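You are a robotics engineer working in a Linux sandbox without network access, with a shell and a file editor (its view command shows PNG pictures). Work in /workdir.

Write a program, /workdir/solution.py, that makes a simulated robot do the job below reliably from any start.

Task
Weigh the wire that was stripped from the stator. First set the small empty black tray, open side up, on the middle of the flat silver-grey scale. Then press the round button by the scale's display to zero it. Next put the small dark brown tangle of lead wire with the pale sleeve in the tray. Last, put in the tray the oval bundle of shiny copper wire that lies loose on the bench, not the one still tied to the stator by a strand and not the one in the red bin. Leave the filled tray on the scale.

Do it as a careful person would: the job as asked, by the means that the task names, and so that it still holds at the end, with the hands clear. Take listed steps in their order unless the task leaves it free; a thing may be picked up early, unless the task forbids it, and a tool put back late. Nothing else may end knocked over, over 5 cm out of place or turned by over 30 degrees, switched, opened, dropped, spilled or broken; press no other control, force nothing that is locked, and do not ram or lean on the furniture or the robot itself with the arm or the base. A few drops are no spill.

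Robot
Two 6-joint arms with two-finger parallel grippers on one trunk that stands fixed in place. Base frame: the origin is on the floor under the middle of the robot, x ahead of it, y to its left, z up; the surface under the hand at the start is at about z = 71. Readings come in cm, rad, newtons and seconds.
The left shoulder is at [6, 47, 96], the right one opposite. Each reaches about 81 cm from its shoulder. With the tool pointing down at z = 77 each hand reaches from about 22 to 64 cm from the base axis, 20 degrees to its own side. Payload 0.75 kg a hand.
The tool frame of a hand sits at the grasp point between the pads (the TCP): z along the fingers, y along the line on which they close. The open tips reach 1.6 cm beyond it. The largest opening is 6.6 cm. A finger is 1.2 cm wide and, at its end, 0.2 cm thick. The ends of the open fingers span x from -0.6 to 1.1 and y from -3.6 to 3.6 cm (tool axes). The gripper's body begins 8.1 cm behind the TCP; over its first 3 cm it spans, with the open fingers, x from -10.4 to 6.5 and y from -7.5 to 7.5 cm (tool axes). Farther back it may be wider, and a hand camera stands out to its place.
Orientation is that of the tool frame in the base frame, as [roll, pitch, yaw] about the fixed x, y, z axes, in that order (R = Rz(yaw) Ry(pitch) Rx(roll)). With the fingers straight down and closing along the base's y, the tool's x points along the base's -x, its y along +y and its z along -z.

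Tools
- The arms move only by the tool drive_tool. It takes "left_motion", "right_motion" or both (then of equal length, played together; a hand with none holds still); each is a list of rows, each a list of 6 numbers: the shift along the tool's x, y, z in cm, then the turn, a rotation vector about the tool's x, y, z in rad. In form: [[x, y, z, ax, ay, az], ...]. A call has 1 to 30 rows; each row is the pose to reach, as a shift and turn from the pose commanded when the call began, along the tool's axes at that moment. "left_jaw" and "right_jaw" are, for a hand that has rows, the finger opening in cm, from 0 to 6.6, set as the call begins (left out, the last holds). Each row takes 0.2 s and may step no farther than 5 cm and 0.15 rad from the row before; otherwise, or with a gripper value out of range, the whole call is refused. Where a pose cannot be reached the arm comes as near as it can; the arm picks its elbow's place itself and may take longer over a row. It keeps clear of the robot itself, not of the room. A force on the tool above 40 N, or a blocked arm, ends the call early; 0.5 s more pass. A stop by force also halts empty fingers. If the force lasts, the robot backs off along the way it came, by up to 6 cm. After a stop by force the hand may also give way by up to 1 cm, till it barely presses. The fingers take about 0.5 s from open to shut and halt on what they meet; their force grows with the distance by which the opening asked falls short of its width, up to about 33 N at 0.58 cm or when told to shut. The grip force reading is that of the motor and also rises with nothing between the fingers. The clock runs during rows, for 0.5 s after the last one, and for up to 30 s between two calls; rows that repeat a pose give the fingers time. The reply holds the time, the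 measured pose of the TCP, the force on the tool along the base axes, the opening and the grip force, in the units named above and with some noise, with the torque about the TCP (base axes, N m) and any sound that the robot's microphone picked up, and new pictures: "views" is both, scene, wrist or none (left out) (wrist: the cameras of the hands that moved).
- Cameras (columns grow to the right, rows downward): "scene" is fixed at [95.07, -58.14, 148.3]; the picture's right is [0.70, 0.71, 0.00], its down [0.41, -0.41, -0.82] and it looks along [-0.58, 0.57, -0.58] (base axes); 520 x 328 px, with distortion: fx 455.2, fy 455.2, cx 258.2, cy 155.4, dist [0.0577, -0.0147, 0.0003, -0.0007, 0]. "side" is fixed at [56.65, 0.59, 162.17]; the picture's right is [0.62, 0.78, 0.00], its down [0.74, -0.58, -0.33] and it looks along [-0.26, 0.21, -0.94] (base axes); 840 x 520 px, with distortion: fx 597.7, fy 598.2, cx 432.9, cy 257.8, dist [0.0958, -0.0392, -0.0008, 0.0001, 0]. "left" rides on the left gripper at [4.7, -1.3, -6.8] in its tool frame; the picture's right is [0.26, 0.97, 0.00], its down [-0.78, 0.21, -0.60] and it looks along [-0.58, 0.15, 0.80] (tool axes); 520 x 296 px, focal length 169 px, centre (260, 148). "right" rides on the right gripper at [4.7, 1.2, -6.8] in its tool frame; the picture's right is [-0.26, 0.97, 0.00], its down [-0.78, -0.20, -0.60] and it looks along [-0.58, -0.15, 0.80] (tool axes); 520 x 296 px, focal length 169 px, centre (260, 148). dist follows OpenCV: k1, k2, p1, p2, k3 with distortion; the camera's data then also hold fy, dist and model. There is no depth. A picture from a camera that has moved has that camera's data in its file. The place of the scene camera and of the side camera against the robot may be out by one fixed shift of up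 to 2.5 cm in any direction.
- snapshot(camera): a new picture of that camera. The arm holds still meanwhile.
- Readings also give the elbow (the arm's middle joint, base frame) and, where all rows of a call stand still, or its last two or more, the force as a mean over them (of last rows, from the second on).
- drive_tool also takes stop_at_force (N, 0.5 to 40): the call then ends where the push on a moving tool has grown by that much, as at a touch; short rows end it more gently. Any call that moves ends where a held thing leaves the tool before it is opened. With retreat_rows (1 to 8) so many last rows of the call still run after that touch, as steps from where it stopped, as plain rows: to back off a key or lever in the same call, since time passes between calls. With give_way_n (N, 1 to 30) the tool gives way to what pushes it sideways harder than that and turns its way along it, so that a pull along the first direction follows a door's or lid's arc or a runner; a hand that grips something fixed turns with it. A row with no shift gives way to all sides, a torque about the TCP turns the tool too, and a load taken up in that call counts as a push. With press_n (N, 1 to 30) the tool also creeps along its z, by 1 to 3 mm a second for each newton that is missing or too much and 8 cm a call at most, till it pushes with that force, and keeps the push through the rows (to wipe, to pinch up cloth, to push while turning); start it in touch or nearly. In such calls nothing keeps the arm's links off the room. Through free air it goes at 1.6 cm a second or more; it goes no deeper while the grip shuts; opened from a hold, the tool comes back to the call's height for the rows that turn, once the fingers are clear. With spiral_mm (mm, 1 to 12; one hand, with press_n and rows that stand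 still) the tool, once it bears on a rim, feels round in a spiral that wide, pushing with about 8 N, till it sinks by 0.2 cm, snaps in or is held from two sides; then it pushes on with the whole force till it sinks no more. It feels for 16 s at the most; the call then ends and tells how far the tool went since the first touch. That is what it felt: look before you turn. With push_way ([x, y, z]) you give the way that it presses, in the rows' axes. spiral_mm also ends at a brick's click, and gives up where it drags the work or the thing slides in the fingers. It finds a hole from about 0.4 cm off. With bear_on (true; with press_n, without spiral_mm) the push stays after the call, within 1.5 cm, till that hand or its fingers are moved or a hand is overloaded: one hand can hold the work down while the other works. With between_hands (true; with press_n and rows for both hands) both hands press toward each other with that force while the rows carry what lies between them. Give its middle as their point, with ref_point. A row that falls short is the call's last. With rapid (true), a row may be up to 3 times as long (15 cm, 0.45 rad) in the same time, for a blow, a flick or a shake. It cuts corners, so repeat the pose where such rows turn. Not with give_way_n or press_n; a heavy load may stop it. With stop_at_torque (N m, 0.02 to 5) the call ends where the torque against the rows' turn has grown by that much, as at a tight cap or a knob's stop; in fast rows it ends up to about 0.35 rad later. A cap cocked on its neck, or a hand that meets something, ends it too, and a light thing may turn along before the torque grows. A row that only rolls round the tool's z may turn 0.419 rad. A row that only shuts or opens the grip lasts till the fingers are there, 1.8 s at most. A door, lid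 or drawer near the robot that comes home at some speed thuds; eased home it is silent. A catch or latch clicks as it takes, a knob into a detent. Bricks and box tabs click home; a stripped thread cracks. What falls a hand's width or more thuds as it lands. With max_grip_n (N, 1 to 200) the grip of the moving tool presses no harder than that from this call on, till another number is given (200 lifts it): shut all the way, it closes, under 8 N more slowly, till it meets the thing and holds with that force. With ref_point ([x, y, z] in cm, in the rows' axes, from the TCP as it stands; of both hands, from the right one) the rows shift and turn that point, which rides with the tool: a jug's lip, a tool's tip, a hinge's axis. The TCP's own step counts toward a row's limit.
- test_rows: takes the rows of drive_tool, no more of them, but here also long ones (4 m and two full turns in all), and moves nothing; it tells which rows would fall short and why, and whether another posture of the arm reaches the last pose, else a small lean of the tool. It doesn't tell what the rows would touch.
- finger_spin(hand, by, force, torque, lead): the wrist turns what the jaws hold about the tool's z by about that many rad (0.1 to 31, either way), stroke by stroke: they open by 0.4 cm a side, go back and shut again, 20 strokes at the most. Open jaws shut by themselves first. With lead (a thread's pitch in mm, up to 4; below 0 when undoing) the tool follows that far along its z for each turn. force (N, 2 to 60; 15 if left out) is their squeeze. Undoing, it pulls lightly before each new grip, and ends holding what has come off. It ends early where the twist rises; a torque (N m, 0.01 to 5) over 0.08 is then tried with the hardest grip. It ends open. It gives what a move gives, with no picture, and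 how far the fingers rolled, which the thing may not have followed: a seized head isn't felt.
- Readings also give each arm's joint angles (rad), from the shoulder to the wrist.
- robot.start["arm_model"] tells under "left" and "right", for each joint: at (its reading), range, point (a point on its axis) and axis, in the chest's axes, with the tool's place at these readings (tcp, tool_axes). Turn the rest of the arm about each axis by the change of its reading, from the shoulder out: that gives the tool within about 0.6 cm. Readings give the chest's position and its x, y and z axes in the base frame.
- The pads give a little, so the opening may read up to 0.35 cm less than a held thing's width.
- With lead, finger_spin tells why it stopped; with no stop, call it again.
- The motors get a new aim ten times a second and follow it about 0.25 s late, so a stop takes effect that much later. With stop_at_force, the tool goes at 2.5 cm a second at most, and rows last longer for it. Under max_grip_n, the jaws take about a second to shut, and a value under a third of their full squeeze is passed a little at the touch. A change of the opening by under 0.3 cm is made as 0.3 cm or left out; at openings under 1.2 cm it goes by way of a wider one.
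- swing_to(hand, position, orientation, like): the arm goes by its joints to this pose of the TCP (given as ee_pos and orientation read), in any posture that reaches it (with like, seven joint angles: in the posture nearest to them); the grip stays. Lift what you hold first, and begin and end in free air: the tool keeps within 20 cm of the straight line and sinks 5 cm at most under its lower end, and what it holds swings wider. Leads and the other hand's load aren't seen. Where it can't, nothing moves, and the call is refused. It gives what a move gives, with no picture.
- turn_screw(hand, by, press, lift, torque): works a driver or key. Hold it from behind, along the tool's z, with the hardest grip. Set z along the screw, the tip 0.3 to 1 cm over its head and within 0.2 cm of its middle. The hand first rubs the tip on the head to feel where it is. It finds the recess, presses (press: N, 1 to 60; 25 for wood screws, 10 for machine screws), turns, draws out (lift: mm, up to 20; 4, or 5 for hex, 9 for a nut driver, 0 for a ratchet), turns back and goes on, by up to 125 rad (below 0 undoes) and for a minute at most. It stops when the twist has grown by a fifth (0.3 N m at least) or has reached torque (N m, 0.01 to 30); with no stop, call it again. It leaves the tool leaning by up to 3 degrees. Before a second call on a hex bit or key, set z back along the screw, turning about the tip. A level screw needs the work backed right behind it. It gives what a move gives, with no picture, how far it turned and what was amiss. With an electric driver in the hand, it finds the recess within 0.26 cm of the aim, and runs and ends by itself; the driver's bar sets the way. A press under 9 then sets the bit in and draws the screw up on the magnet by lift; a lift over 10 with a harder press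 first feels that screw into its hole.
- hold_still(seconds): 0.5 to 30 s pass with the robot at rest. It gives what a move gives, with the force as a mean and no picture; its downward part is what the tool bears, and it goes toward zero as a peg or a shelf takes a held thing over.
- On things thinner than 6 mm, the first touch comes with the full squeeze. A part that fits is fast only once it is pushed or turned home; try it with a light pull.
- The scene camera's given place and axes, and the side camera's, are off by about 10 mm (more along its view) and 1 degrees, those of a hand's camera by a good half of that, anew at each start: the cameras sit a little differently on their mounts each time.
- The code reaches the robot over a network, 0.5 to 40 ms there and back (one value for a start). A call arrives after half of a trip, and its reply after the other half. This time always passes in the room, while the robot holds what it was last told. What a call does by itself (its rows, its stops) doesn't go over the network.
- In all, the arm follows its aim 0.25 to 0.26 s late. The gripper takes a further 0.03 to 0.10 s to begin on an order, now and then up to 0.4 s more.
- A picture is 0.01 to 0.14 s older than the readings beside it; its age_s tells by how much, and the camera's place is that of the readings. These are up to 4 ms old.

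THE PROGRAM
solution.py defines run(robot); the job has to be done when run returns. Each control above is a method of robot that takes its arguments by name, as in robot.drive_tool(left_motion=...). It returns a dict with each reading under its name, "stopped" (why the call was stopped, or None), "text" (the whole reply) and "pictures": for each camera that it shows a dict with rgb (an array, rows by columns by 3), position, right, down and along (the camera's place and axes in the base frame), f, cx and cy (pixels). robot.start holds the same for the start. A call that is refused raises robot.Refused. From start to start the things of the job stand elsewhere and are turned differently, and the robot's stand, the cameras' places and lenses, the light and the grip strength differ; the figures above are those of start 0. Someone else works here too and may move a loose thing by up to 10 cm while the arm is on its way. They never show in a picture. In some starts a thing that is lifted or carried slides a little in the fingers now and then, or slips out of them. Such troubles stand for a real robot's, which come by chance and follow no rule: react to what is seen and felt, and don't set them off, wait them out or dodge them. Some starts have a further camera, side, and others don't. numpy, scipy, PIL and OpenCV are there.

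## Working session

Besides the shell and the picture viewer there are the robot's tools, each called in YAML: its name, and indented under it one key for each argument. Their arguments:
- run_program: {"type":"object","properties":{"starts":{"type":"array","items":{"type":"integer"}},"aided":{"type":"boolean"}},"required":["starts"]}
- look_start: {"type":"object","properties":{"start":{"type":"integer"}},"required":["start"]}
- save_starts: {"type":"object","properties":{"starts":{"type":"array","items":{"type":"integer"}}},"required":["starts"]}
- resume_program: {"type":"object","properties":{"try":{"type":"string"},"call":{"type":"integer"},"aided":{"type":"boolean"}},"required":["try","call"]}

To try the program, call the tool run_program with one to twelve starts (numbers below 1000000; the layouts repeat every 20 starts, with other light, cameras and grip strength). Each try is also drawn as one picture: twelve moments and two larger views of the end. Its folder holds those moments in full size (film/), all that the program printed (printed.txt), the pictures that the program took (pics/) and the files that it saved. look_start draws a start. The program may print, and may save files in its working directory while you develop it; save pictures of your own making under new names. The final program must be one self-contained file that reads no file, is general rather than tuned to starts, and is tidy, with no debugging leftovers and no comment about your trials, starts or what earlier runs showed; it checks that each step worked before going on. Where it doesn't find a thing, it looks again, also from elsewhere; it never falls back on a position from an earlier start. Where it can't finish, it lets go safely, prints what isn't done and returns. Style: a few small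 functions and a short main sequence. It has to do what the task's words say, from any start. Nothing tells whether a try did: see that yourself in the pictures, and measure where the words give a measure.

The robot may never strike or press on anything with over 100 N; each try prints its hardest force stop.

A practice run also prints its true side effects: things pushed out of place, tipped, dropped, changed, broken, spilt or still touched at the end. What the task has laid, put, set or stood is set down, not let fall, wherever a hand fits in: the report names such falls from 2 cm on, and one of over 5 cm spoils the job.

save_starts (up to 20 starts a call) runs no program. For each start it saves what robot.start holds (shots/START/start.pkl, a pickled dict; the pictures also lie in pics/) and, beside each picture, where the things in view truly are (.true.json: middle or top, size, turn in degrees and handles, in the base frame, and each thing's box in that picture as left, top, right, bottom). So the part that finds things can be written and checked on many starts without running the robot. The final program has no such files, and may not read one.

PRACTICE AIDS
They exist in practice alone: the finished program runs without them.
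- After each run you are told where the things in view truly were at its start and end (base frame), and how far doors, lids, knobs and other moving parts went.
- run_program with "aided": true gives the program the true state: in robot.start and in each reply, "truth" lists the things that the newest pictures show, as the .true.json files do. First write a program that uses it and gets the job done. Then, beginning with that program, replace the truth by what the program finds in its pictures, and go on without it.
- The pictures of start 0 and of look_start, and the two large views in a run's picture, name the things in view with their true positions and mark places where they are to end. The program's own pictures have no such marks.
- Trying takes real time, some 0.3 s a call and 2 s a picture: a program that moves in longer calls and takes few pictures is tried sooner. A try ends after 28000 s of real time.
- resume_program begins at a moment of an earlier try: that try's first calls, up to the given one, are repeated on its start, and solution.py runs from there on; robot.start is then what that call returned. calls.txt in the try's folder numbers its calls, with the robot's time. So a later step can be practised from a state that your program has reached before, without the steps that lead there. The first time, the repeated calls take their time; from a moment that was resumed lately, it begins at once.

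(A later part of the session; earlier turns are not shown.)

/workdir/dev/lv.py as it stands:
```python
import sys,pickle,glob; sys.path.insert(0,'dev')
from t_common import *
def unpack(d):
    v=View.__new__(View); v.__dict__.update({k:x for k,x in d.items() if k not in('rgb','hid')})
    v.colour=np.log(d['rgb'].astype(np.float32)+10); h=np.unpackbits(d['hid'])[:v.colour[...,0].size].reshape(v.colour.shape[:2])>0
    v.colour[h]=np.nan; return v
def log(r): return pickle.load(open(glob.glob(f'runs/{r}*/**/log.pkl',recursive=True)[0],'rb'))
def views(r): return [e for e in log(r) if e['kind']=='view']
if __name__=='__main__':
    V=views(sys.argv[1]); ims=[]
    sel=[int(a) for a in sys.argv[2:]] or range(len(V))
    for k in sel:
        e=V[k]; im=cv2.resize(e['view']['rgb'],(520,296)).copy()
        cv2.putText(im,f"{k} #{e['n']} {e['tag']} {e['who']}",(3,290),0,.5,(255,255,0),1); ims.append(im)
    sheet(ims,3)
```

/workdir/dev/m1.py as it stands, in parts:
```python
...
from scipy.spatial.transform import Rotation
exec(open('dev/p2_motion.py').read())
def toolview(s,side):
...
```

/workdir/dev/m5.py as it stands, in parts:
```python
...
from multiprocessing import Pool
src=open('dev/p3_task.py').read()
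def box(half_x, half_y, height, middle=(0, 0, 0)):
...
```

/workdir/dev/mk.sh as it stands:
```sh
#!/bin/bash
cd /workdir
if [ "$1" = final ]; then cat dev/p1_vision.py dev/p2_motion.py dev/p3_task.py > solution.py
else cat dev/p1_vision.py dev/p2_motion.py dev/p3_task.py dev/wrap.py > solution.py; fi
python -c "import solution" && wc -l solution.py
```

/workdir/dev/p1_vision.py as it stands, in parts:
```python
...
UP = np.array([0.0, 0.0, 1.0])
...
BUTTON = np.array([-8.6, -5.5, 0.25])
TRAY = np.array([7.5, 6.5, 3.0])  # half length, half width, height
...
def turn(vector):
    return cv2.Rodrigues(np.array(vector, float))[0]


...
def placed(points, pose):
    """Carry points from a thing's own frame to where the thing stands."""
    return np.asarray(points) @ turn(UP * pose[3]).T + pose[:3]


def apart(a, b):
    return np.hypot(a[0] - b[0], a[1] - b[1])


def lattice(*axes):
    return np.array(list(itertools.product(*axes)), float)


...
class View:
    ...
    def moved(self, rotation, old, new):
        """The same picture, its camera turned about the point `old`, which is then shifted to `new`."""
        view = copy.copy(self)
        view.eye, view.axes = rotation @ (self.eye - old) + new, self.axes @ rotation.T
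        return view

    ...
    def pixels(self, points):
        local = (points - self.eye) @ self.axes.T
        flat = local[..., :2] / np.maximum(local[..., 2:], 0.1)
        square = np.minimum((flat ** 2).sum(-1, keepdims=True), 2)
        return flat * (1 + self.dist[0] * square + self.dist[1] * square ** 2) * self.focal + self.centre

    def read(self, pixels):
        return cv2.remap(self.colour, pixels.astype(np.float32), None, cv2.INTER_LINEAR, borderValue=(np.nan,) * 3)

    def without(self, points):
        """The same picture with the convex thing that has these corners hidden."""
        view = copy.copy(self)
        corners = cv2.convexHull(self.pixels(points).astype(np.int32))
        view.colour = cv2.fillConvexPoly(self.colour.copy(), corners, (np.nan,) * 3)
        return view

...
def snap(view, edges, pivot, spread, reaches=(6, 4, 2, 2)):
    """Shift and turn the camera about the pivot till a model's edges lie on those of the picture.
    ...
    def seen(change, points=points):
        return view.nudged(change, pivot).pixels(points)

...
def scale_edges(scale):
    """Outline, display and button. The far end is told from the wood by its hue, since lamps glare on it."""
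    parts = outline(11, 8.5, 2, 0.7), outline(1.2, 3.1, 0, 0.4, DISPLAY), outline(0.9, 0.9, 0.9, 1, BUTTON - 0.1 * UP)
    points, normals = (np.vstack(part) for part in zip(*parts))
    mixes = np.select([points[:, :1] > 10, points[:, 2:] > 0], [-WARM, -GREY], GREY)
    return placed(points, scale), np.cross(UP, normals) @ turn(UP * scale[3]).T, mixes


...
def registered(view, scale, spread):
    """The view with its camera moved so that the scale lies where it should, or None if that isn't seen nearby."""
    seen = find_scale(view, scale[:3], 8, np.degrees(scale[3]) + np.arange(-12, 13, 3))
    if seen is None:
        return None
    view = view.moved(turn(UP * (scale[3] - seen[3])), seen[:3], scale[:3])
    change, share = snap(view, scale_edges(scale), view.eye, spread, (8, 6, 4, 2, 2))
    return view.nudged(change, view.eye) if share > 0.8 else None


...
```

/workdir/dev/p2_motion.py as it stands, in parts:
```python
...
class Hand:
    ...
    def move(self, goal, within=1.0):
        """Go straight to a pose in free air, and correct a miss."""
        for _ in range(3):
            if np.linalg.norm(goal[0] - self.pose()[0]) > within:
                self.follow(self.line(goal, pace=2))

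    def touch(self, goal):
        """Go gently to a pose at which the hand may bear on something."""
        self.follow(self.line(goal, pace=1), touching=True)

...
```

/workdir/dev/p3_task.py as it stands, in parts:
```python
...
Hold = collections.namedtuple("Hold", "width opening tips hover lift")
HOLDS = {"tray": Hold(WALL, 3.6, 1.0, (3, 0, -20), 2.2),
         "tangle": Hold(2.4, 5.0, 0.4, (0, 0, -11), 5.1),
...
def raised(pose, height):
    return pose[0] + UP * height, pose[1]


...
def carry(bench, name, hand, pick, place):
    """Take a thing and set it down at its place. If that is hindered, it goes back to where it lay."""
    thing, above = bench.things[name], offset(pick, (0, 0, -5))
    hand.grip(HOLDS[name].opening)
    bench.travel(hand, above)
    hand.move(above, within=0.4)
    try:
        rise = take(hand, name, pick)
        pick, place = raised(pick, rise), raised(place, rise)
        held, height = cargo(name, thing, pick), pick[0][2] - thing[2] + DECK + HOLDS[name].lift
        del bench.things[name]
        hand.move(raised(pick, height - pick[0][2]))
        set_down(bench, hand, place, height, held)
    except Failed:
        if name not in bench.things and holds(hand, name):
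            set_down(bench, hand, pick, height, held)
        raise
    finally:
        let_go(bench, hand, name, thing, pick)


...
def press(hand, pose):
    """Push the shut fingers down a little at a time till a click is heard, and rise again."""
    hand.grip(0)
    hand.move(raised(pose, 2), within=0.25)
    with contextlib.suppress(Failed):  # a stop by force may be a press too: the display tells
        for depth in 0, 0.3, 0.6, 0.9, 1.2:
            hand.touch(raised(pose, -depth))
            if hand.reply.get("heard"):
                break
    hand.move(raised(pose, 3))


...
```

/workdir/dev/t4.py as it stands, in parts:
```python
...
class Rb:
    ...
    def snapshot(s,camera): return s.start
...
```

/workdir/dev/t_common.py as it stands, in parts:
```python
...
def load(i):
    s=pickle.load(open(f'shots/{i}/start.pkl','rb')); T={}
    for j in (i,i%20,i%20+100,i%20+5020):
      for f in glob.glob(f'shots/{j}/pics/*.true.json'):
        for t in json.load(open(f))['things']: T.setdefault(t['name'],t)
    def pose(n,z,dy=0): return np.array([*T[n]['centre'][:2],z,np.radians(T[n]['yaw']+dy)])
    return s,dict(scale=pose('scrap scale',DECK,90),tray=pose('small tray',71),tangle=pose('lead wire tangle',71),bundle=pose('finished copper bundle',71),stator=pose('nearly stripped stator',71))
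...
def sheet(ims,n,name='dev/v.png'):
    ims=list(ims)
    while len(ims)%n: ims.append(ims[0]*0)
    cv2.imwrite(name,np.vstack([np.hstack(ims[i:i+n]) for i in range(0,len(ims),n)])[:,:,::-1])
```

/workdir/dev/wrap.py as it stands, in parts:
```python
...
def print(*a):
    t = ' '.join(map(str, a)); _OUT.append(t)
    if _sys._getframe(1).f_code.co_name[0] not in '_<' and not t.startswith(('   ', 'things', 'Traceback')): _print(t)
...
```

```bash
cd /workdir; sed -n '1,/^plan tangle/p' runs/019_start11/out.txt | sed 's/persist.//' | cut -c1-200
```

```text
#1 t2 l survey/sightings/picture/park/travel 6 to [ 32.98  44.67 102.  ] err [ 0.17 -0.29  0.12] deg [-0.1 -0.1 -0.2] F [14.5 -2.3  5.2] gap 6.61
#2 t6 r survey/sightings/picture/park/travel 13 to [ 32.98 -44.63 102.  ] err [ 0.09 -0.01 -0.03] deg [ 0.9  0.2 -0.2] F [14.3  2.2  2.7] gap 6.61
find scale survey/sightings [41.07  8.23 72.8  -0.8 ]
#4 t11 r survey/calibrate/look_at/look_from/travel 17 to [30.27  1.99 93.35] err [-0.12 -0.34 -1.12] deg [-1.6 -0.1 -0.1] F [ -5.4 -15.4  -1.1] gap 6.61
calibrated right [-0.56  1.06  0.06] [ 1.27 -2.76 -1.46] mount [-0.6  -0.14 -0.41 -0.01 -0.   -0.  ] 2
#6 t13 r survey/calibrate/look_at/look_from/travel 4 to [32.41  3.23 83.66] err [-0.07  0.24  0.01] deg [0.4 0.1 0.3] F [-11.8 -21.1   0. ] gap 6.61
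calibrated right [-0.43  1.02 -0.03] [ 1.32 -2.59 -1.18] mount [-0.61 -0.12 -0.4  -0.01 -0.   -0.  ] 3
#8 t18 r survey/calibrate/look_at/look_from/park/travel 18 to [ 32.55 -43.61 101.97] err [-0.03  0.04 -0.24] deg [1.4 0.2 0.3] F [  1.    0.8 -10.3] gap 6.61
#9 t22 l survey/calibrate/look_at/look_from/travel 14 to [34.07  8.23 95.8 ] err [-0.    0.35 -0.82] deg [1.  0.  0.1] F [-11.9  17.8  -5.2] gap 6.61
calibrated left [0.32 0.43 0.05] [ 4.14 -2.56 -3.79] mount [-1.51  0.18  1.45 -0.   -0.    0.01] 2
#11 t25 l survey/calibrate/look_at/look_from/travel 4 to [34.07  8.23 85.8 ] err [ 0.   -0.16  0.29] deg [-0.  -0.1 -0.1] F [ 2.6 -4.   6.3] gap 6.61
calibrated left [ 0.43  0.48 -0.12] [ 3.83 -1.71 -4.8 ] mount [-1.51  0.17  1.44 -0.   -0.    0.  ] 3
#13 t29 l survey/picture/park/travel 15 to [ 33.41  45.15 101.88] err [-0.2   0.23 -0.26] deg [-1.3  0.3 -0.1] F [ -0.1  -1.7 -11.2] gap 6.61
find stator survey [ 28.6  30.   71.  126. ]
find tray survey [ 40.15 -13.04  71.    99.33]
find tangle survey [48.07 44.04 71.   52.23]
find bundle survey [ 45.22  26.47  71.   115.68]
#16 t33 l survey/look_at/look_from/travel 8 to [ 21.6  30.  106. ] err [ 0.12 -0.12 -0.36] deg [ 0.9 -0.5  0.1] F [-5.9  8.  -8.6] gap 6.61
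find stator survey [ 28.   30.6  71.  120. ]
plan tray right pick [ 41.61 -20.21  73.58] z [ 0.24  0.04 -0.97] x [-0.96 -0.16 -0.25] place [43.05  0.89 75.38] z [ 0.25 -0.   -0.97] x [-0.97  0.01 -0.25]
#18 t36 l put/approach/close_look/look_at/look_from/park/travel 7 to [ 33.41  45.15 101.88] err [-0.08  0.   -0.11] deg [-0.5  0.7 -0. ] F [-12.2  -1.   -4.4] gap 6.61
#19 t39 r put/approach/close_look/look_at/look_from/travel 12 to [ 37.19 -13.53  91.  ] err [ 0.18 -0.49 -0.47] deg [-1.1  0.4 -0.4] F [-13.5 -14.2  -2.1] gap 6.61
find tray put/approach/close_look [ 41.18 -11.77  71.   100.34]
#21 grip 3.6 -> 3.6 0.1
#22 t43 r put/carry/travel 5 to [ 41.55 -19.13  78.42] err [0.24 0.21 0.23] deg [ 0.1 -0.1  0.2] F [4.  3.2 5.9] gap 3.6
#23 t46 r put/carry/take/touch 9 to [ 42.77 -18.91  73.58] err [-0.16 -0.03  0.02] deg [0.  0.4 0. ] F [-11.4  -8.9   7.3] gap 3.6
#24 t47 r put/carry/take/touch 1 to [ 42.77 -18.91  73.9 ] err [-0.24 -0.13 -0.29] deg [-0.2  0.5  0.2] F [ 12.1  10.7 -11.8] gap 3.6
#25 grip 0.0 -> 0.34 33.5
#26 t50 r put/carry/move 4 to [ 42.77 -18.91  77.67] err [-0.24 -0.19 -0.62] deg [-0.3  0.5 -0. ] F [  2.2   1.7 -11.8] gap 0.32
#27 t53 r put/carry/set_down/travel 8 to [43.05  0.89 77.67] err [ 0.04 -0.24  0.24] deg [-0.5 -0.2  0.3] F [-19.7 -29.6   2.2] gap 0.34
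#28 t54 r put/carry/set_down/move 1 to [43.05  0.89 77.67] err [0.12 0.06 0.03] deg [-0.1 -0.2 -0.1] F [-19.6 -29.1   1.7] gap 0.34
#29 t55 r put/carry/set_down/touch 4 to [43.05  0.89 75.37] err [0.08 0.19 0.52] deg [ 0.6 -0.4 -0.3] F [-1.1 -1.3  6.7] gap 0.34
#30 grip 2.0 -> 2.03 0.2
#31 t60 r put/carry/let_go/move 7 to [43.13  1.1  82.89] err [-0.06 -0.13 -0.64] deg [-0.2  0.2  0. ] F [-2.1 -3.7 -8.8] gap 2.03
#32 t65 r put/inspect/look_at/look_from/park/travel 18 to [ 32.55 -43.61 101.97] err [-0.15 -0.11  0.14] deg [ 1.7 -0.9  0.1] F [ 3.4  0.2 -8.5] gap 2.03
#33 t68 l put/inspect/look_at/look_from/travel 14 to [35.87  8.2  95.8 ] err [ 0.28  0.03 -0.54] deg [ 1.1 -0.4  0.1] F [-14.1  19.9  -5.9] gap 6.61
find scale put/inspect [40.82 11.89 72.8   3.75]
find tray put/inspect [43.24  8.1  72.8  87.81]
find tangle put/inspect None
find bundle put/inspect None
Trouble with 'set the tray on the scale': the tray isn't seen at its place
plan tray left pick [43.94 15.39 75.32] z [ 0.  0. -1.] x [-1.    0.04  0.  ] place [42.68  4.69 75.32] z [ 0.  0. -1.] x [1.   0.07 0.  ]
#35 t70 l put/approach/close_look/look_at/look_from/travel 2 to [40.24  8.21 92.8 ] err [-0.22  0.01  0.03] deg [0.4 0.  0.1] F [-15.2  17.3  -2.5] gap 6.61
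find tray put/approach/close_look [43.46  8.19 72.8  87.89]
#37 grip 3.6 -> 3.6 0.1
#38 t75 l put/carry/travel 6 to [44.15 15.48 80.32] err [ 0.21 -0.38  0.09] deg [-0.4  0.2 -0.2] F [ 4.  -4.7  5.7] gap 3.6
#39 t76 l put/carry/move 1 to [44.15 15.48 80.32] err [-0.13  0.02 -0.48] deg [ 0.   0.5 -0.1] F [ 17.1 -15.   -6.2] gap 3.6
#40 t76 l put/carry/move 1 to [44.15 15.48 80.32] err [0.03 0.19 0.17] deg [ 0.3 -0.  -0.1] F [ 6.1 -4.8 -6. ] gap 3.6
#41 t79 l put/carry/take/touch 9 to [44.15 15.48 75.32] err [ 0.26 -0.09  0.32] deg [-0.4 -0.5  0.2] F [ 2.  -0.6  7. ] gap 3.6
#42 t80 l put/carry/take/touch 1 to [44.15 15.48 75.94] err [ 0.02  0.09 -0.22] deg [0.1 0.1 0.3] F [ 13.9 -10.   -9.1] gap 3.6
#43 grip 0.0 -> 0.34 33.2
#44 t83 l put/carry/move 2 to [44.15 15.48 78.02] err [ 0.02  0.05 -0.44] deg [ 0.  -0.   0.2] F [  0.3  -0.3 -10.9] gap 0.34
   #45 STOP stopped in row 9 (left hand): the held thing left the tool; the commanded pose is now the measured one HEARD None
#46 grip 2.0 -> 2.0 0.0
#47 t90 l put/carry/let_go/move 6 to [47.19 13.58 86.57] err [-0.27  0.12 -0.63] deg [ 0.5  0.9 -0.2] F [-2.6  1.  -9.4] gap 2.0
Trouble with 'set the tray on the scale': stopped in row 9 (left hand): the held thing left the tool; the commanded pose is now the measured one
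plan tray left pick [47.25 13.58 75.32] z [ 0.  0. -1.] x [-0.93  0.37  0.  ] place [42.68  4.69 75.32] z [ 0.  0. -1.] x [1.   0.07 0.  ]
#48 t92 l put/approach/close_look/look_at/look_from/travel 4 to [41.35  8.07 92.8 ] err [0.03 0.21 0.09] deg [ 0.2 -0.4  0.1] F [-1.3  2.5 -9. ] gap 2.0
#49 grip 6.6 -> 6.59 0.0
find tray put/approach/close_look [43.81  7.37 72.8  76.66]
#51 grip 3.6 -> 3.58 0.1
#52 t98 l put/carry/travel 6 to [45.9  14.38 80.32] err [ 0.19 -0.58  0.49] deg [-0.8 -0.2  0.1] F [ 4.6 -3.8  5.7] gap 3.58
#53 t99 l put/carry/move 1 to [45.9  14.38 80.32] err [ 0.06 -0.05 -0.13] deg [-0.1 -0.3  0. ] F [ 4.6 -4.7  5.2] gap 3.58
#54 t101 l put/carry/take/touch 8 to [45.9  14.38 75.32] err [-0.07  0.19  0.15] deg [0.1 0.1 0.1] F [-0.7  0.3  4.5] gap 3.58
#55 t102 l put/carry/take/touch 1 to [45.9  14.38 75.77] err [-0.3   0.38 -0.27] deg [0.7 0.8 0.4] F [ 5.  -3.9 -7.2] gap 3.58
#56 grip 0.0 -> 0.34 33.0
#57 t105 l put/carry/move 2 to [45.9  14.38 77.74] err [-0.18  0.45 -0.8 ] deg [1.1 0.7 0.4] F [ -1.3   1.1 -10.9] gap 0.34
#59 t114 l put/carry/set_down/travel 36 to [42.68  4.69 77.74] err [ 0.07 -0.07  0.07] deg [0. 0. 0.] F [ 15.2 -17.5  -9.4] gap 0.34
#60 t116 l put/carry/set_down/touch 4 to [42.68  4.69 75.44] err [ 0.12 -0.29  0.85] deg [-0.5 -0.6 -0.4] F [ 4.1 -4.1  4.2] gap 0.34
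#61 grip 2.0 -> 2.03 0.1
#62 t120 l put/carry/let_go/move 7 to [42.77  4.44 83.2 ] err [0.1  0.12 0.19] deg [ 0.1 -0.3 -0.2] F [ 3.6 -2.8 -7.5] gap 2.03
#63 t122 l put/inspect/look_at/look_from/travel 7 to [48.68 15.51 95.8 ] err [-0.15 -0.22  0.1 ] deg [-0.8  0.3 -0.3] F [-3.9  2.1 -9.3] gap 2.03
#64 grip 6.6 -> 6.61 0.0
find scale put/inspect [41.03 12.32 72.8   3.34]
find tray put/inspect [42.03 11.83 72.8  91.82]
find tangle put/inspect None
find bundle put/inspect None
#67 t133 l tare/view_display/view_display/look_from/travel 34 to [33.02  5.87 82.57] err [0.33 0.32 0.33] deg [ 0.3 -0.8 -0.2] F [0.2 0.9 4.6] gap 6.61
#69 t136 l tare/view_display/view_display/inspect/look_at/look_from/travel 6 to [35.62 12.01 95.8 ] err [-0.19 -0.16 -0.28] deg [0.2 0.2 0.4] F [ -1.3   0.6 -10.8] gap 6.61
find scale tare/view_display/view_display/inspect [40.78 11.83 72.8   3.93]
find tray tare/view_display/view_display/inspect [42.18 11.28 72.8  92.5 ]
find tangle tare/view_display/view_display/inspect None
find bundle tare/view_display/view_display/inspect None
Trouble with 'zero the scale': the scale's button isn't seen at its place
#71 t138 l tare/view_display/view_display/look_from/travel 6 to [33.02  5.87 82.57] err [0.12 0.15 0.21] deg [-0.1 -0.1 -0.1] F [-9.9 16.2  2.3] gap 6.61
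   display False [ 0.19 -0.02  0.21]
#73 grip 0.0 -> 0.0 26.1
#74 t142 l tare/press/move 5 to [33.21  5.85 76.78] err [ 0.17 -0.11  0.11] deg [-0.1 -0.3 -0.1] F [ 2.7 -3.2  5.6] gap 0.0
#75 t144 l tare/press/touch 4 to [33.21  5.85 74.78] err [ 0.06 -0.07 -0.03] deg [-0.2 -0.2  0.1] F [ 2.5 -2.7  6. ] gap 0.0
   #76 STOP None HEARD click
#76 t145 l tare/press/touch 1 to [33.21  5.85 74.48] err [ 0.03 -0.01  0.14] deg [-0.1 -0.1  0.1] F [-0.7  2.7  6.4] gap 0.0
#77 t146 l tare/press/move 3 to [33.21  5.85 77.78] err [-0.07  0.17 -0.63] deg [ 0.8  0.4 -0.1] F [-1.8  3.5 -9. ] gap 0.0
#78 t148 l tare/view_display/view_display/look_from/travel 2 to [33.02  5.87 82.57] err [ 0.09  0.08 -0.06] deg [-0.  -0.   0.3] F [-0.2  3.  -9.5] gap 0.0
#79 grip 6.6 -> 6.61 0.1
   display True [ 0.21 -0.03  0.21]
plan tangle left pick [48.42 44.5  72.77] z [-0.15 -0.2  -0.97] x [-0.59 -0.77  0.25] place [39.93  7.99 74.95] z [-0.17 -0.18 -0.97] x [-0.65 -0.71  0.25]
```

View /workdir/runs/019_start11/film.png

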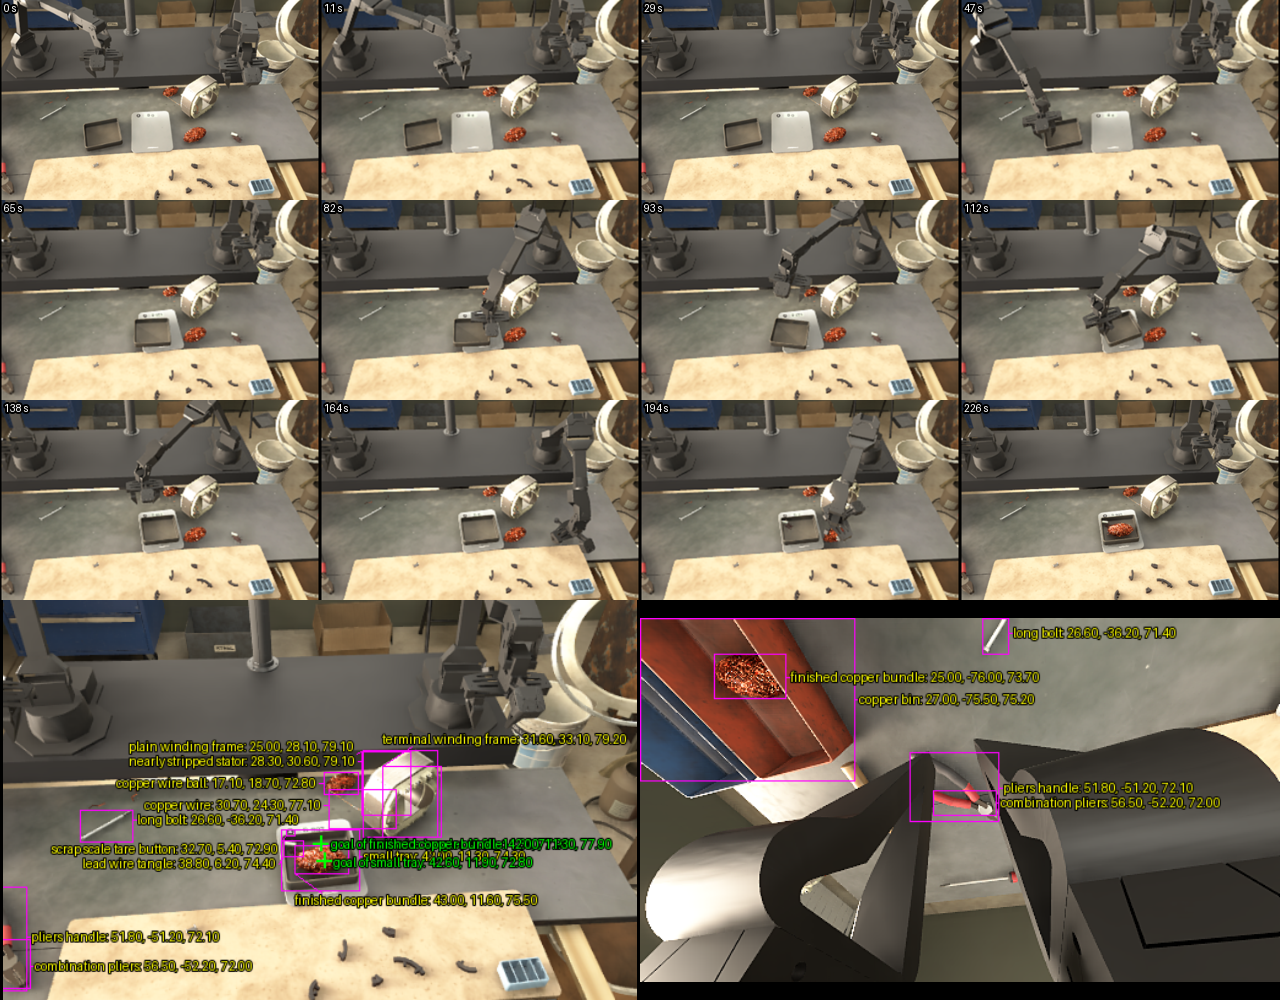

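```bash
cd /workdir; sed -n 24,32p runs/019_start11/calls.txt | cut -c1-160; cp solution.py dev/solution_019.py; cat > solution.py <<'E'
import cv2
def run(robot):
    for c in ("scene","side","right"):
        try:
            r=robot.snapshot(camera=c)
            print([ (t["name"],t.get("centre"),t.get("yaw"),t.get("tilt")) for t in r.get("truth",[]) if t["name"] in("small tray","scrap scale")])
        except Exception as e: print(e)
E
```

```text
24 46.8 s drive_tool
25 48.5 s drive_tool
26 50.0 s drive_tool
27 52.7 s drive_tool
28 53.7 s drive_tool
29 55.2 s drive_tool
30 57.8 s drive_tool
31 60.0 s drive_tool
32 64.7 s drive_tool
```

resume_program:
  try: "019_start11"
  call: 26
  aided: true

```text
start 11: the program ran to its end; ended at 50 s after 3 calls; force stops 0; side effects: black tray is still touched; picture: runs/020_start11/film.png
truly, at the start (base frame, cm): small tray middle [41.5, -12.7, 72.5], turned -79.0 degrees; scrap scale pan top [42.8, 8.0, 72.8], turned -90.0 degrees; scrap scale tare button middle [32.4, 2.5, 72.9], slid to -0.0 (shut 0.0, open 0.2); lead wire tangle middle [46.1, 43.7, 72.2], turned -147.0 degrees; finished copper bundle middle [44.7, 26.2, 73.3], turned -64.0 degrees; terminal winding frame middle [31.6, 33.1, 79.2], turned -53.0 degrees; nearly stripped stator middle [28.3, 30.6, 79.1], turned -53.0 degrees; scrap scale middle [41.0, 8.0, 71.9], turned -90.0 degrees; plain winding frame middle [25.0, 28.1, 79.1], turned -53.0 degrees; copper wire middle [30.7, 24.3, 77.1]; spring clip middle [56.3, -14.2, 72.6], turned -60.0 degrees; broken plastic piece middle [59.4, 23.8, 72.8], turned -80.0 degrees; broken plastic piece middle [67.2, 36.6, 72.6], turned -70.0 degrees; broken plastic piece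 middle [66.4, 26.1, 72.7], turned 110.0 degrees; connector housing middle [69.5, 46.0, 73.5], turned -86.0 degrees; long bolt middle [26.6, -36.2, 71.4], turned 132.0 degrees
truly, at the end (base frame, cm): small tray middle [41.4, -12.2, 75.8], turned -78.0 degrees; scrap scale pan top [42.8, 8.0, 72.8], turned -90.0 degrees; scrap scale tare button middle [32.4, 2.5, 72.9], slid to -0.0 (shut 0.0, open 0.2); lead wire tangle middle [46.1, 43.7, 72.2], turned -147.0 degrees; finished copper bundle middle [44.7, 26.2, 73.3], turned -64.0 degrees; spring clip middle [56.3, -14.2, 72.6], turned -60.0 degrees; long bolt middle [26.6, -36.2, 71.4], turned 132.0 degrees; terminal winding frame middle [31.6, 33.1, 79.2], turned -53.0 degrees; nearly stripped stator middle [28.3, 30.6, 79.1], turned -53.0 degrees; scrap scale middle [41.0, 8.0, 71.9], turned -90.0 degrees; plain winding frame middle [25.0, 28.1, 79.1], turned -53.0 degrees; copper lead snip middle [20.1, -39.9, 71.2], turned -70.0 degrees; copper wire middle [30.7, 24.3, 77.1]; pliers handle middle [51.8, -51.2, 72.1], turned to 0.0 degrees (shut 0.0, open 32.0); plywood board middle [62.6, 7.3, 71.6], turned -89.0 degrees; combination pliers middle [56.5, -52.2, 72.0], turned -138.0 degrees
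truly, parts that move: scrap scale tare button slides from 0 (shut) to 2 (open) mm: -0 at the start, -0 to -0 on the way, -0 at the end; pliers handle turns from 0 (shut) to 32 (open) degrees: 0 at the start, 0 to 0 on the way, 0 at the end
[('small tray', [41.4, -12.2, 75.8], -78.0, 1), ('scrap scale', [41.0, 8.0, 71.9], -90.0, 0)]
[('small tray', [41.4, -12.2, 75.8], -78.0, 1), ('scrap scale', [41.0, 8.0, 71.9], -90.0, 0)]
[('small tray', [41.4, -12.2, 75.8], -78.0, 1), ('scrap scale', [41.0, 8.0, 71.9], -90.0, 0)]
```

resume_program:
  try: "019_start11"
  call: 27
  aided: true

```text
start 11: the program ran to its end; ended at 53 s after 3 calls; force stops 0; side effects: black tray is still touched; picture: runs/021_start11/film.png
truly, at the start (base frame, cm): small tray middle [41.5, -12.7, 72.5], turned -79.0 degrees; scrap scale pan top [42.8, 8.0, 72.8], turned -90.0 degrees; scrap scale tare button middle [32.4, 2.5, 72.9], slid to -0.0 (shut 0.0, open 0.2); lead wire tangle middle [46.1, 43.7, 72.2], turned -147.0 degrees; finished copper bundle middle [44.7, 26.2, 73.3], turned -64.0 degrees; terminal winding frame middle [31.6, 33.1, 79.2], turned -53.0 degrees; nearly stripped stator middle [28.3, 30.6, 79.1], turned -53.0 degrees; scrap scale middle [41.0, 8.0, 71.9], turned -90.0 degrees; plain winding frame middle [25.0, 28.1, 79.1], turned -53.0 degrees; copper wire middle [30.7, 24.3, 77.1]; spring clip middle [56.3, -14.2, 72.6], turned -60.0 degrees; broken plastic piece middle [59.4, 23.8, 72.8], turned -80.0 degrees; broken plastic piece middle [67.2, 36.6, 72.6], turned -70.0 degrees; broken plastic piece middle [66.4, 26.1, 72.7], turned 110.0 degrees; connector housing middle [69.5, 46.0, 73.5], turned -86.0 degrees; long bolt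 middle [26.6, -36.2, 71.4], turned 132.0 degrees
truly, at the end (base frame, cm): small tray middle [43.2, 7.6, 76.1], turned -90.0 degrees; scrap scale pan top [42.6, 11.9, 72.8], turned -85.0 degrees; scrap scale tare button middle [32.7, 5.4, 72.9], slid to -0.0 (shut 0.0, open 0.2); lead wire tangle middle [46.1, 43.7, 72.2], turned -147.0 degrees; finished copper bundle middle [44.7, 26.2, 73.3], turned -64.0 degrees; scrap scale middle [40.8, 11.7, 71.9], turned -85.0 degrees; spring clip middle [56.3, -14.2, 72.6], turned -60.0 degrees; plywood board middle [62.6, 7.3, 71.6], turned -89.0 degrees; broken plastic piece middle [62.6, 14.6, 72.8], turned 50.0 degrees; terminal winding frame middle [31.6, 33.1, 79.2], turned -53.0 degrees; copper wire middle [30.7, 24.3, 77.1]; nearly stripped stator middle [28.3, 30.6, 79.1], turned -53.0 degrees; broken plastic piece middle [70.3, 8.4, 72.9], turned -150.0 degrees; broken plastic piece middle [59.4, 23.8, 72.8], turned -80.0 degrees; plain winding frame middle [25.0, 28.1, 79.1], turned -53.0 degrees; copper wire ball middle [17.1, 18.7, 72.8], turned -62.0 degrees
truly, parts that move: scrap scale tare button slides from 0 (shut) to 2 (open) mm: -0 at the start, -0 to -0 on the way, -0 at the end; pliers handle turns from 0 (shut) to 32 (open) degrees: 0 at the start, 0 to 0 on the way, 0 at the end
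[('small tray', [43.2, 7.6, 76.1], -90.0, 3), ('scrap scale', [40.8, 11.7, 71.9], -85.0, 0)]
[('small tray', [43.2, 7.6, 76.1], -90.0, 3), ('scrap scale', [40.8, 11.7, 71.9], -85.0, 0)]
[('small tray', [43.2, 7.6, 76.1], -90.0, 3), ('scrap scale', [40.8, 11.7, 71.9], -85.0, 0)]
```

```bash
cd /workdir; python - <<'E'
import pickle,numpy as np
np.set_printoptions(precision=2,suppress=True)
L=pickle.load(open('runs/019_start11/log.pkl','rb'))
e=[e for e in L if e['kind']=='call' and e['n']==27][0]
print(np.array(e['kw']['right_motion']))
open('solution.py','w').write('''
def run(robot):
    def show():
        r=robot.snapshot(camera="scene")
        print([ (t["name"],t.get("centre"),t.get("yaw"),t.get("tilt")) for t in r.get("truth",[]) if t["name"] in("small tray","scrap scale")])
    robot.drive_tool(right_motion=[[0.75,0,-3,0,0,0]]*2)
    robot.drive_tool(right_motion=%r)
    show()
'''%e['kw']['right_motion'])
E
ls -d runs/*start11 runs/*start1011
```

```text
[[ 0.72  0.56  1.37  0.02  0.03 -0.  ]
 [ 0.23  2.66  1.41  0.02  0.03  0.02]
 [-0.5   5.8   1.46  0.03  0.02  0.05]
 [-1.35  9.51  1.52  0.04  0.02  0.09]
 [-2.2  13.22  1.59  0.05  0.02  0.12]
 [-2.85 16.42  1.64  0.06  0.02  0.16]
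 [-3.33 18.52  1.68  0.06  0.02  0.18]
 [-3.5  19.25  1.7   0.06  0.02  0.18]
 [-3.5  19.25  1.7   0.06  0.02  0.18]]
runs/015_start1011
runs/019_start11
runs/020_start11
runs/021_start11
```

resume_program:
  try: "019_start11"
  call: 26
  aided: true

```text
start 11: the program ran to its end; ended at 54 s after 3 calls; force stops 0; side effects: none; picture: runs/022_start11/film.png
truly, at the start (base frame, cm): small tray middle [41.5, -12.7, 72.5], turned -79.0 degrees; scrap scale pan top [42.8, 8.0, 72.8], turned -90.0 degrees; scrap scale tare button middle [32.4, 2.5, 72.9], slid to -0.0 (shut 0.0, open 0.2); lead wire tangle middle [46.1, 43.7, 72.2], turned -147.0 degrees; finished copper bundle middle [44.7, 26.2, 73.3], turned -64.0 degrees; terminal winding frame middle [31.6, 33.1, 79.2], turned -53.0 degrees; nearly stripped stator middle [28.3, 30.6, 79.1], turned -53.0 degrees; scrap scale middle [41.0, 8.0, 71.9], turned -90.0 degrees; plain winding frame middle [25.0, 28.1, 79.1], turned -53.0 degrees; copper wire middle [30.7, 24.3, 77.1]; spring clip middle [56.3, -14.2, 72.6], turned -60.0 degrees; broken plastic piece middle [59.4, 23.8, 72.8], turned -80.0 degrees; broken plastic piece middle [67.2, 36.6, 72.6], turned -70.0 degrees; broken plastic piece middle [66.4, 26.1, 72.7], turned 110.0 degrees; connector housing middle [69.5, 46.0, 73.5], turned -86.0 degrees; long bolt middle [26.6, -36.2, 71.4], turned 132.0 degrees
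truly, at the end (base frame, cm): small tray middle [41.0, -13.3, 72.5], turned -80.0 degrees; scrap scale pan top [42.8, 8.0, 72.8], turned -90.0 degrees; scrap scale tare button middle [32.4, 2.5, 72.9], slid to -0.0 (shut 0.0, open 0.2); lead wire tangle middle [46.1, 43.7, 72.2], turned -147.0 degrees; finished copper bundle middle [44.7, 26.2, 73.3], turned -64.0 degrees; scrap scale middle [41.0, 8.0, 71.9], turned -90.0 degrees; spring clip middle [56.3, -14.2, 72.6], turned -60.0 degrees; plywood board middle [62.6, 7.3, 71.6], turned -89.0 degrees; terminal winding frame middle [31.6, 33.1, 79.2], turned -53.0 degrees; broken plastic piece middle [62.6, 14.6, 72.8], turned 50.0 degrees; copper wire middle [30.7, 24.3, 77.1]; nearly stripped stator middle [28.3, 30.6, 79.1], turned -53.0 degrees; plain winding frame middle [25.0, 28.1, 79.1], turned -53.0 degrees; broken plastic piece middle [59.4, 23.8, 72.8], turned -80.0 degrees; broken plastic piece middle [70.3, 8.4, 72.9], turned -150.0 degrees; copper wire ball middle [17.1, 18.7, 72.8], turned -62.0 degrees
truly, parts that move: scrap scale tare button slides from 0 (shut) to 2 (open) mm: -0 at the start, -0 to -0 on the way, -0 at the end; pliers handle turns from 0 (shut) to 32 (open) degrees: 0 at the start, 0 to 0 on the way, 0 at the end
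[('small tray', [41.0, -13.3, 72.5], -80.0, 0), ('scrap scale', [41.0, 8.0, 71.9], -90.0, 0)]
```

```bash
cd /workdir; cp dev/solution_019.py solution.py; cat > dev/m6.py <<'E'
import sys; sys.path.insert(0,'dev')
from lv import *
import p1_vision as P
def box(half_x, half_y, height, middle=(0, 0, 0)):
    return lattice((-half_x, half_x), (-half_y, half_y), (0, height)) + middle
SP=[0.7, 0.7, 0.7, 0.02, 0.02, 0.02]
rec=[]
_s,_n=P.search,P.snap
def s2(*a,**k): r=_s(*a,**k); rec.append(('score',round(float(r[1]),2),r[0])); return r
def n2(*a,**k): r=_n(*a,**k); rec.append(('share',round(float(r[1]),2),r[0][:3])); return r
P.search,P.snap=s2,n2
ims=[];S=[]
for d in sorted(glob.glob('runs/01[4-9]_*')):
    try: L=pickle.load(open(d+'/log.pkl','rb'))
    except OSError: continue
    for e in [e for e in L if e['kind']=='view' and 'view_display' in e['who'] and 'inspect' not in e['who']]:
        v=unpack(e['view']).without(placed(box(*TRAY) * [1.04, 1.04, 1.1], e['things']['tray'])); sc=e['things']['scale']
        rec.clear(); tv=registered(v,sc,SP); S.append([rec[0][1],rec[1][1],rec[2][1] if len(rec)>2 else 0, 0 if tv is None else apart(tv.eye,v.eye)])
        if tv is None or apart(tv.eye,v.eye)>2:
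            print(d,e['n'],sc,rec); im=show(v.colour).copy()
            for p in v.pixels(scale_edges(sc)[0]): cv2.circle(im,tuple(np.rint(p).astype(int).tolist()),1,(0,255,0),-1)
            ims.append(im)
S=np.array(S); print(np.sort(S,0)[:12].T, S.max(0))
sheet(ims,2)
E
python dev/m6.py
```

```text
runs/015_start1003 70 [46.66  6.66 72.8   0.01] [('score', 0.66, array([45.46,  6.26, 72.8 ,  0.01])), ('share', 0.59, array([-0.28,  0.4 , -1.05]))]
runs/019_start11 68 [40.82 11.89 72.8   0.07] [('score', 0.63, array([40.82, 12.69, 72.8 ,  0.07])), ('share', 0.74, array([-0.02, -0.12, -0.3 ])), ('share', 0.75, array([ 0.4 , -1.49, -0.8 ]))]
runs/019_start4 39 [44.52  1.25 72.8   0.01] [('score', 0.49, array([44.52,  1.25, 72.8 ,  0.01])), ('share', 0.95, array([-0.03, -0.  , -0.3 ]))]
[[0.49 0.51 0.54 0.54 0.55 0.57 0.57 0.58 0.61 0.63 0.63 0.63]
 [0.59 0.74 0.85 0.95 0.95 0.95 0.96 0.97 0.97 0.98 0.98 0.98]
 [0.   0.   0.75 0.86 0.95 0.97 0.97 0.97 0.98 0.98 0.98 0.98]
 [0.   0.   0.   0.02 0.03 0.03 0.03 0.03 0.03 0.04 0.04 0.05]] [0.86 1.   1.   1.41]
```

View /workdir/dev/v.png

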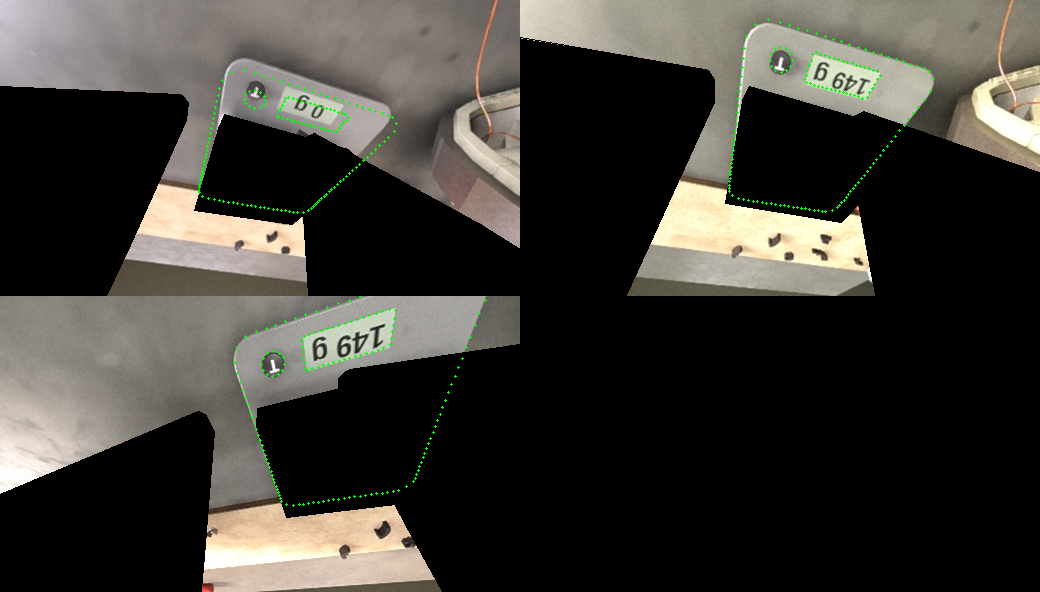

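```bash
cd /workdir; python - <<'E'
def sub(f,a,b):
    s=open(f).read(); assert s.count(a)==1,(f,a,s.count(a)); open(f,'w').write(s.replace(a,b))
p1,p2,p3='dev/p1_vision.py','dev/p2_motion.py','dev/p3_task.py'
sub(p1,'''    if seen is None:
        return None
    view = view.moved(turn(UP * (scale[3] - seen[3])), seen[:3], scale[:3])
    change, share = snap(view, scale_edges(scale), view.eye, spread, (8, 6, 4, 2, 2))
    return''','''    starts = [view] if seen is None else [view, view.moved(turn(UP * (scale[3] - seen[3])), seen[:3], scale[:3])]
    fits = [(start, *snap(start, scale_edges(scale), start.eye, spread, (first, 8, 6, 4, 2, 2)))
            for start in starts for first in (8, 16)]
    view, change, share = max(fits, key=lambda fit: fit[2])
    return''')
sub(p3,'(3, 0, -20), 2.2)','(3, 0, -20), 3.0)')
sub(p3,'hand.move(raised(pick, height - pick[0][2]))','hand.move(raised(pick, height + 1 - pick[0][2]))  # the arm dips as it sets off sideways')
sub(p3,'''    """Push the shut fingers down a little at a time till a click is heard, and rise again."""''','''    """Push the shut fingers down a little at a time, to one step beyond the click, and rise again."""''')
sub(p3,'''            hand.touch(raised(pose, -depth))
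            if hand.reply.get("heard"):
                break
''','''            clicked = hand.reply.get("heard")
            hand.touch(raised(pose, -depth))
            if clicked:
                break
''')
E
cat > dev/m7.py <<'E'
import sys; sys.path.insert(0,'dev')
from lv import *
import p1_before as O
from multiprocessing import Pool
def box(half_x, half_y, height, middle=(0, 0, 0)):
    return lattice((-half_x, half_x), (-half_y, half_y), (0, height)) + middle
SP=[0.7, 0.7, 0.7, 0.02, 0.02, 0.02]
OLD={}; exec(open('dev/old_p1.txt').read(),OLD)
def job(d):
    rng=np.random.default_rng(0); out=[]
    try: L=pickle.load(open(d+'/log.pkl','rb'))
    except OSError: return []
    for e in [e for e in L if e['kind']=='view']:
        sc=e['things'].get('scale')
        if 'view_display' in e['who'] and 'inspect' not in e['who']:
            v=unpack(e['view']).without(placed(box(*TRAY) * [1.04, 1.04, 1.1], e['things']['tray']))
            def btn(tv,s): return v.eye + (placed(BUTTON,s) - tv.eye) @ tv.axes.T @ v.axes
            ref=registered(v,sc,SP)
            if ref is None: out.append(('noref',d,e['n'])); continue
            for r in 0.6,1.2,2.4:
                a=rng.uniform(0,6.28); s2=sc+[r*np.cos(a),r*np.sin(a),0,rng.normal()*0.03*r]; tv=registered(v,s2,SP)
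                out.append((r,None if tv is None else np.linalg.norm(btn(tv,s2)-btn(ref,sc))))
        elif 'calibrate' in e['who'] or e['who'].endswith('survey/picture'):
            v=unpack(e['view']); sp=[2, 2, 2, 0.06, 0.06, 0.05] if 'calibrate' in e['who'] else [2, 2, 2, 0.015, 0.015, 0.05]
            a,b=registered(v,sc,sp),OLD['registered'](v,sc,sp)
            if a is None or b is None: out.append(('none',d,e['n'],e['tag'],a is None,b is None))
            else:
                P=sc[:3]+lattice((-10,10),(-30,30) if e['tag'] in('scene','side') else (-8,8),[0])
                out.append((e['tag'],abs(a.pixels(P)-b.pixels(P)).max(),np.linalg.norm(a.eye-b.eye)))
    return out
if __name__=='__main__':
    cv2.setNumThreads(1)
    R=sum(Pool(2).map(job,sorted(glob.glob('runs/01[4-9]_*'))),[])
    print([r for r in R if r[0] in('noref','none')])
    for r in 0.6,1.2,2.4:
        E=[x for x in R if x[0]==r]; ok=np.array([x[1] for x in E if x[1] is not None]); print(r,len(E),'none',len(E)-len(ok),np.sort(ok)[-4:])
    for t in 'left','right','scene','side':
        E=np.array([x[1:] for x in R if x[0]==t]); print(t,len(E),np.sort(E,0)[-5:].T,np.median(E,0))
E
export OMP_NUM_THREADS=1; time python dev/m7.py
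```

```text
[('none', 'runs/014_start628', 7, 'right', False, True), ('none', 'runs/014_start733', 7, 'right', True, True), ('noref', 'runs/015_start1003', 70)]
0.6 98 none 0 [0.03 0.03 0.04 0.05]
1.2 98 none 1 [0.02 0.03 0.03 0.03]
2.4 98 none 0 [0.02 0.03 0.03 0.05]
left 88 [[0.12 0.12 0.12 0.12 0.31]
 [0.08 0.1  0.11 0.12 0.14]] [0.05 0.02]
right 90 [[0.11 0.11 0.12 0.12 0.13]
 [0.06 0.08 0.08 0.09 0.14]] [0.06 0.03]
scene 0 [] nan
side 0 [] nan
numpy/_core/fromnumeric.py:3860: RuntimeWarning: Mean of empty slice.
  return _methods._mean(a, axis=axis, dtype=dtype,
numpy/_core/_methods.py:144: RuntimeWarning: invalid value encountered in scalar divide
  ret = ret.dtype.type(ret / rcount)

real	0m56.081s
user	1m47.410s
sys	0m0.397s
```

```bash
cd /workdir; cat > dev/m8.py <<'E'
import sys; sys.path.insert(0,'dev')
from lv import *
OLD={}; exec(open('dev/old_p1.txt').read(),OLD)
out=[];ims=[]
for d in sorted(glob.glob('runs/01[4-9]_*')):
    try: L=pickle.load(open(d+'/log.pkl','rb'))
    except OSError: continue
    for e in [e for e in L if e['kind']=='view']:
        sc=e['things'].get('scale')
        if e['tag'] in('scene','side') and e['who']=='persist/survey':
            v=unpack(e['view']); sp=[2, 2, 2, 0.015, 0.015, 0.05]
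            a,b=registered(v,sc,sp),OLD['registered'](v,sc,sp)
            if a is None or b is None: print('none',d,e['n'],e['tag'],a is None,b is None); continue
            P=sc[:3]+lattice((-10,10),(-30,30),[0]); out.append((abs(a.pixels(P)-b.pixels(P)).max(),np.linalg.norm(a.eye-b.eye)))
        if d[-8:] in('start628','start733') and e['n']==7:
            v=unpack(e['view']); a=registered(v,sc,[2, 2, 2, 0.06, 0.06, 0.05]); im=show(v.colour).copy()
            for w,c in (v,(255,0,0)),(a,(0,255,0)):
                if w is not None:
                    for p in w.pixels(scale_edges(sc)[0]): cv2.circle(im,tuple(np.rint(p).astype(int).tolist()),1,c,-1)
            ims.append(im)
out=np.array(out); print(len(out),np.sort(out,0)[-6:].T,np.median(out,0)); sheet(ims,2)
E
python dev/m8.py
```

```text
none runs/015_start1003 14 scene False True
none runs/015_start1003 15 side True True
none runs/016_start1003 14 scene False True
none runs/016_start1003 15 side True True
none runs/016_start1017 15 side True True
none runs/016_start1022 14 scene True True
none runs/016_start1030 15 side True True
none runs/019_start1003 14 scene False True
none runs/019_start1003 15 side True True
79 [[0.25 0.28 0.29 0.31 0.31 0.49]
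 [0.57 0.57 0.62 0.64 0.82 1.47]] [0.1  0.12]
```

View /workdir/dev/v.png

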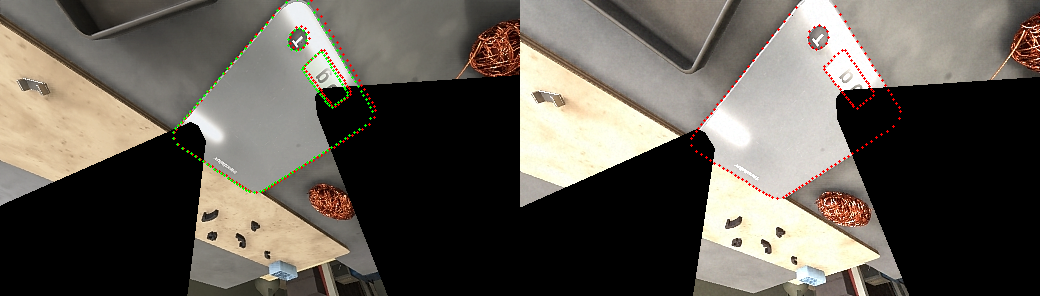

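```bash
cd /workdir; dev/mk.sh; cp solution.py dev/solution_023.py
```

```text
1009 solution.py
```

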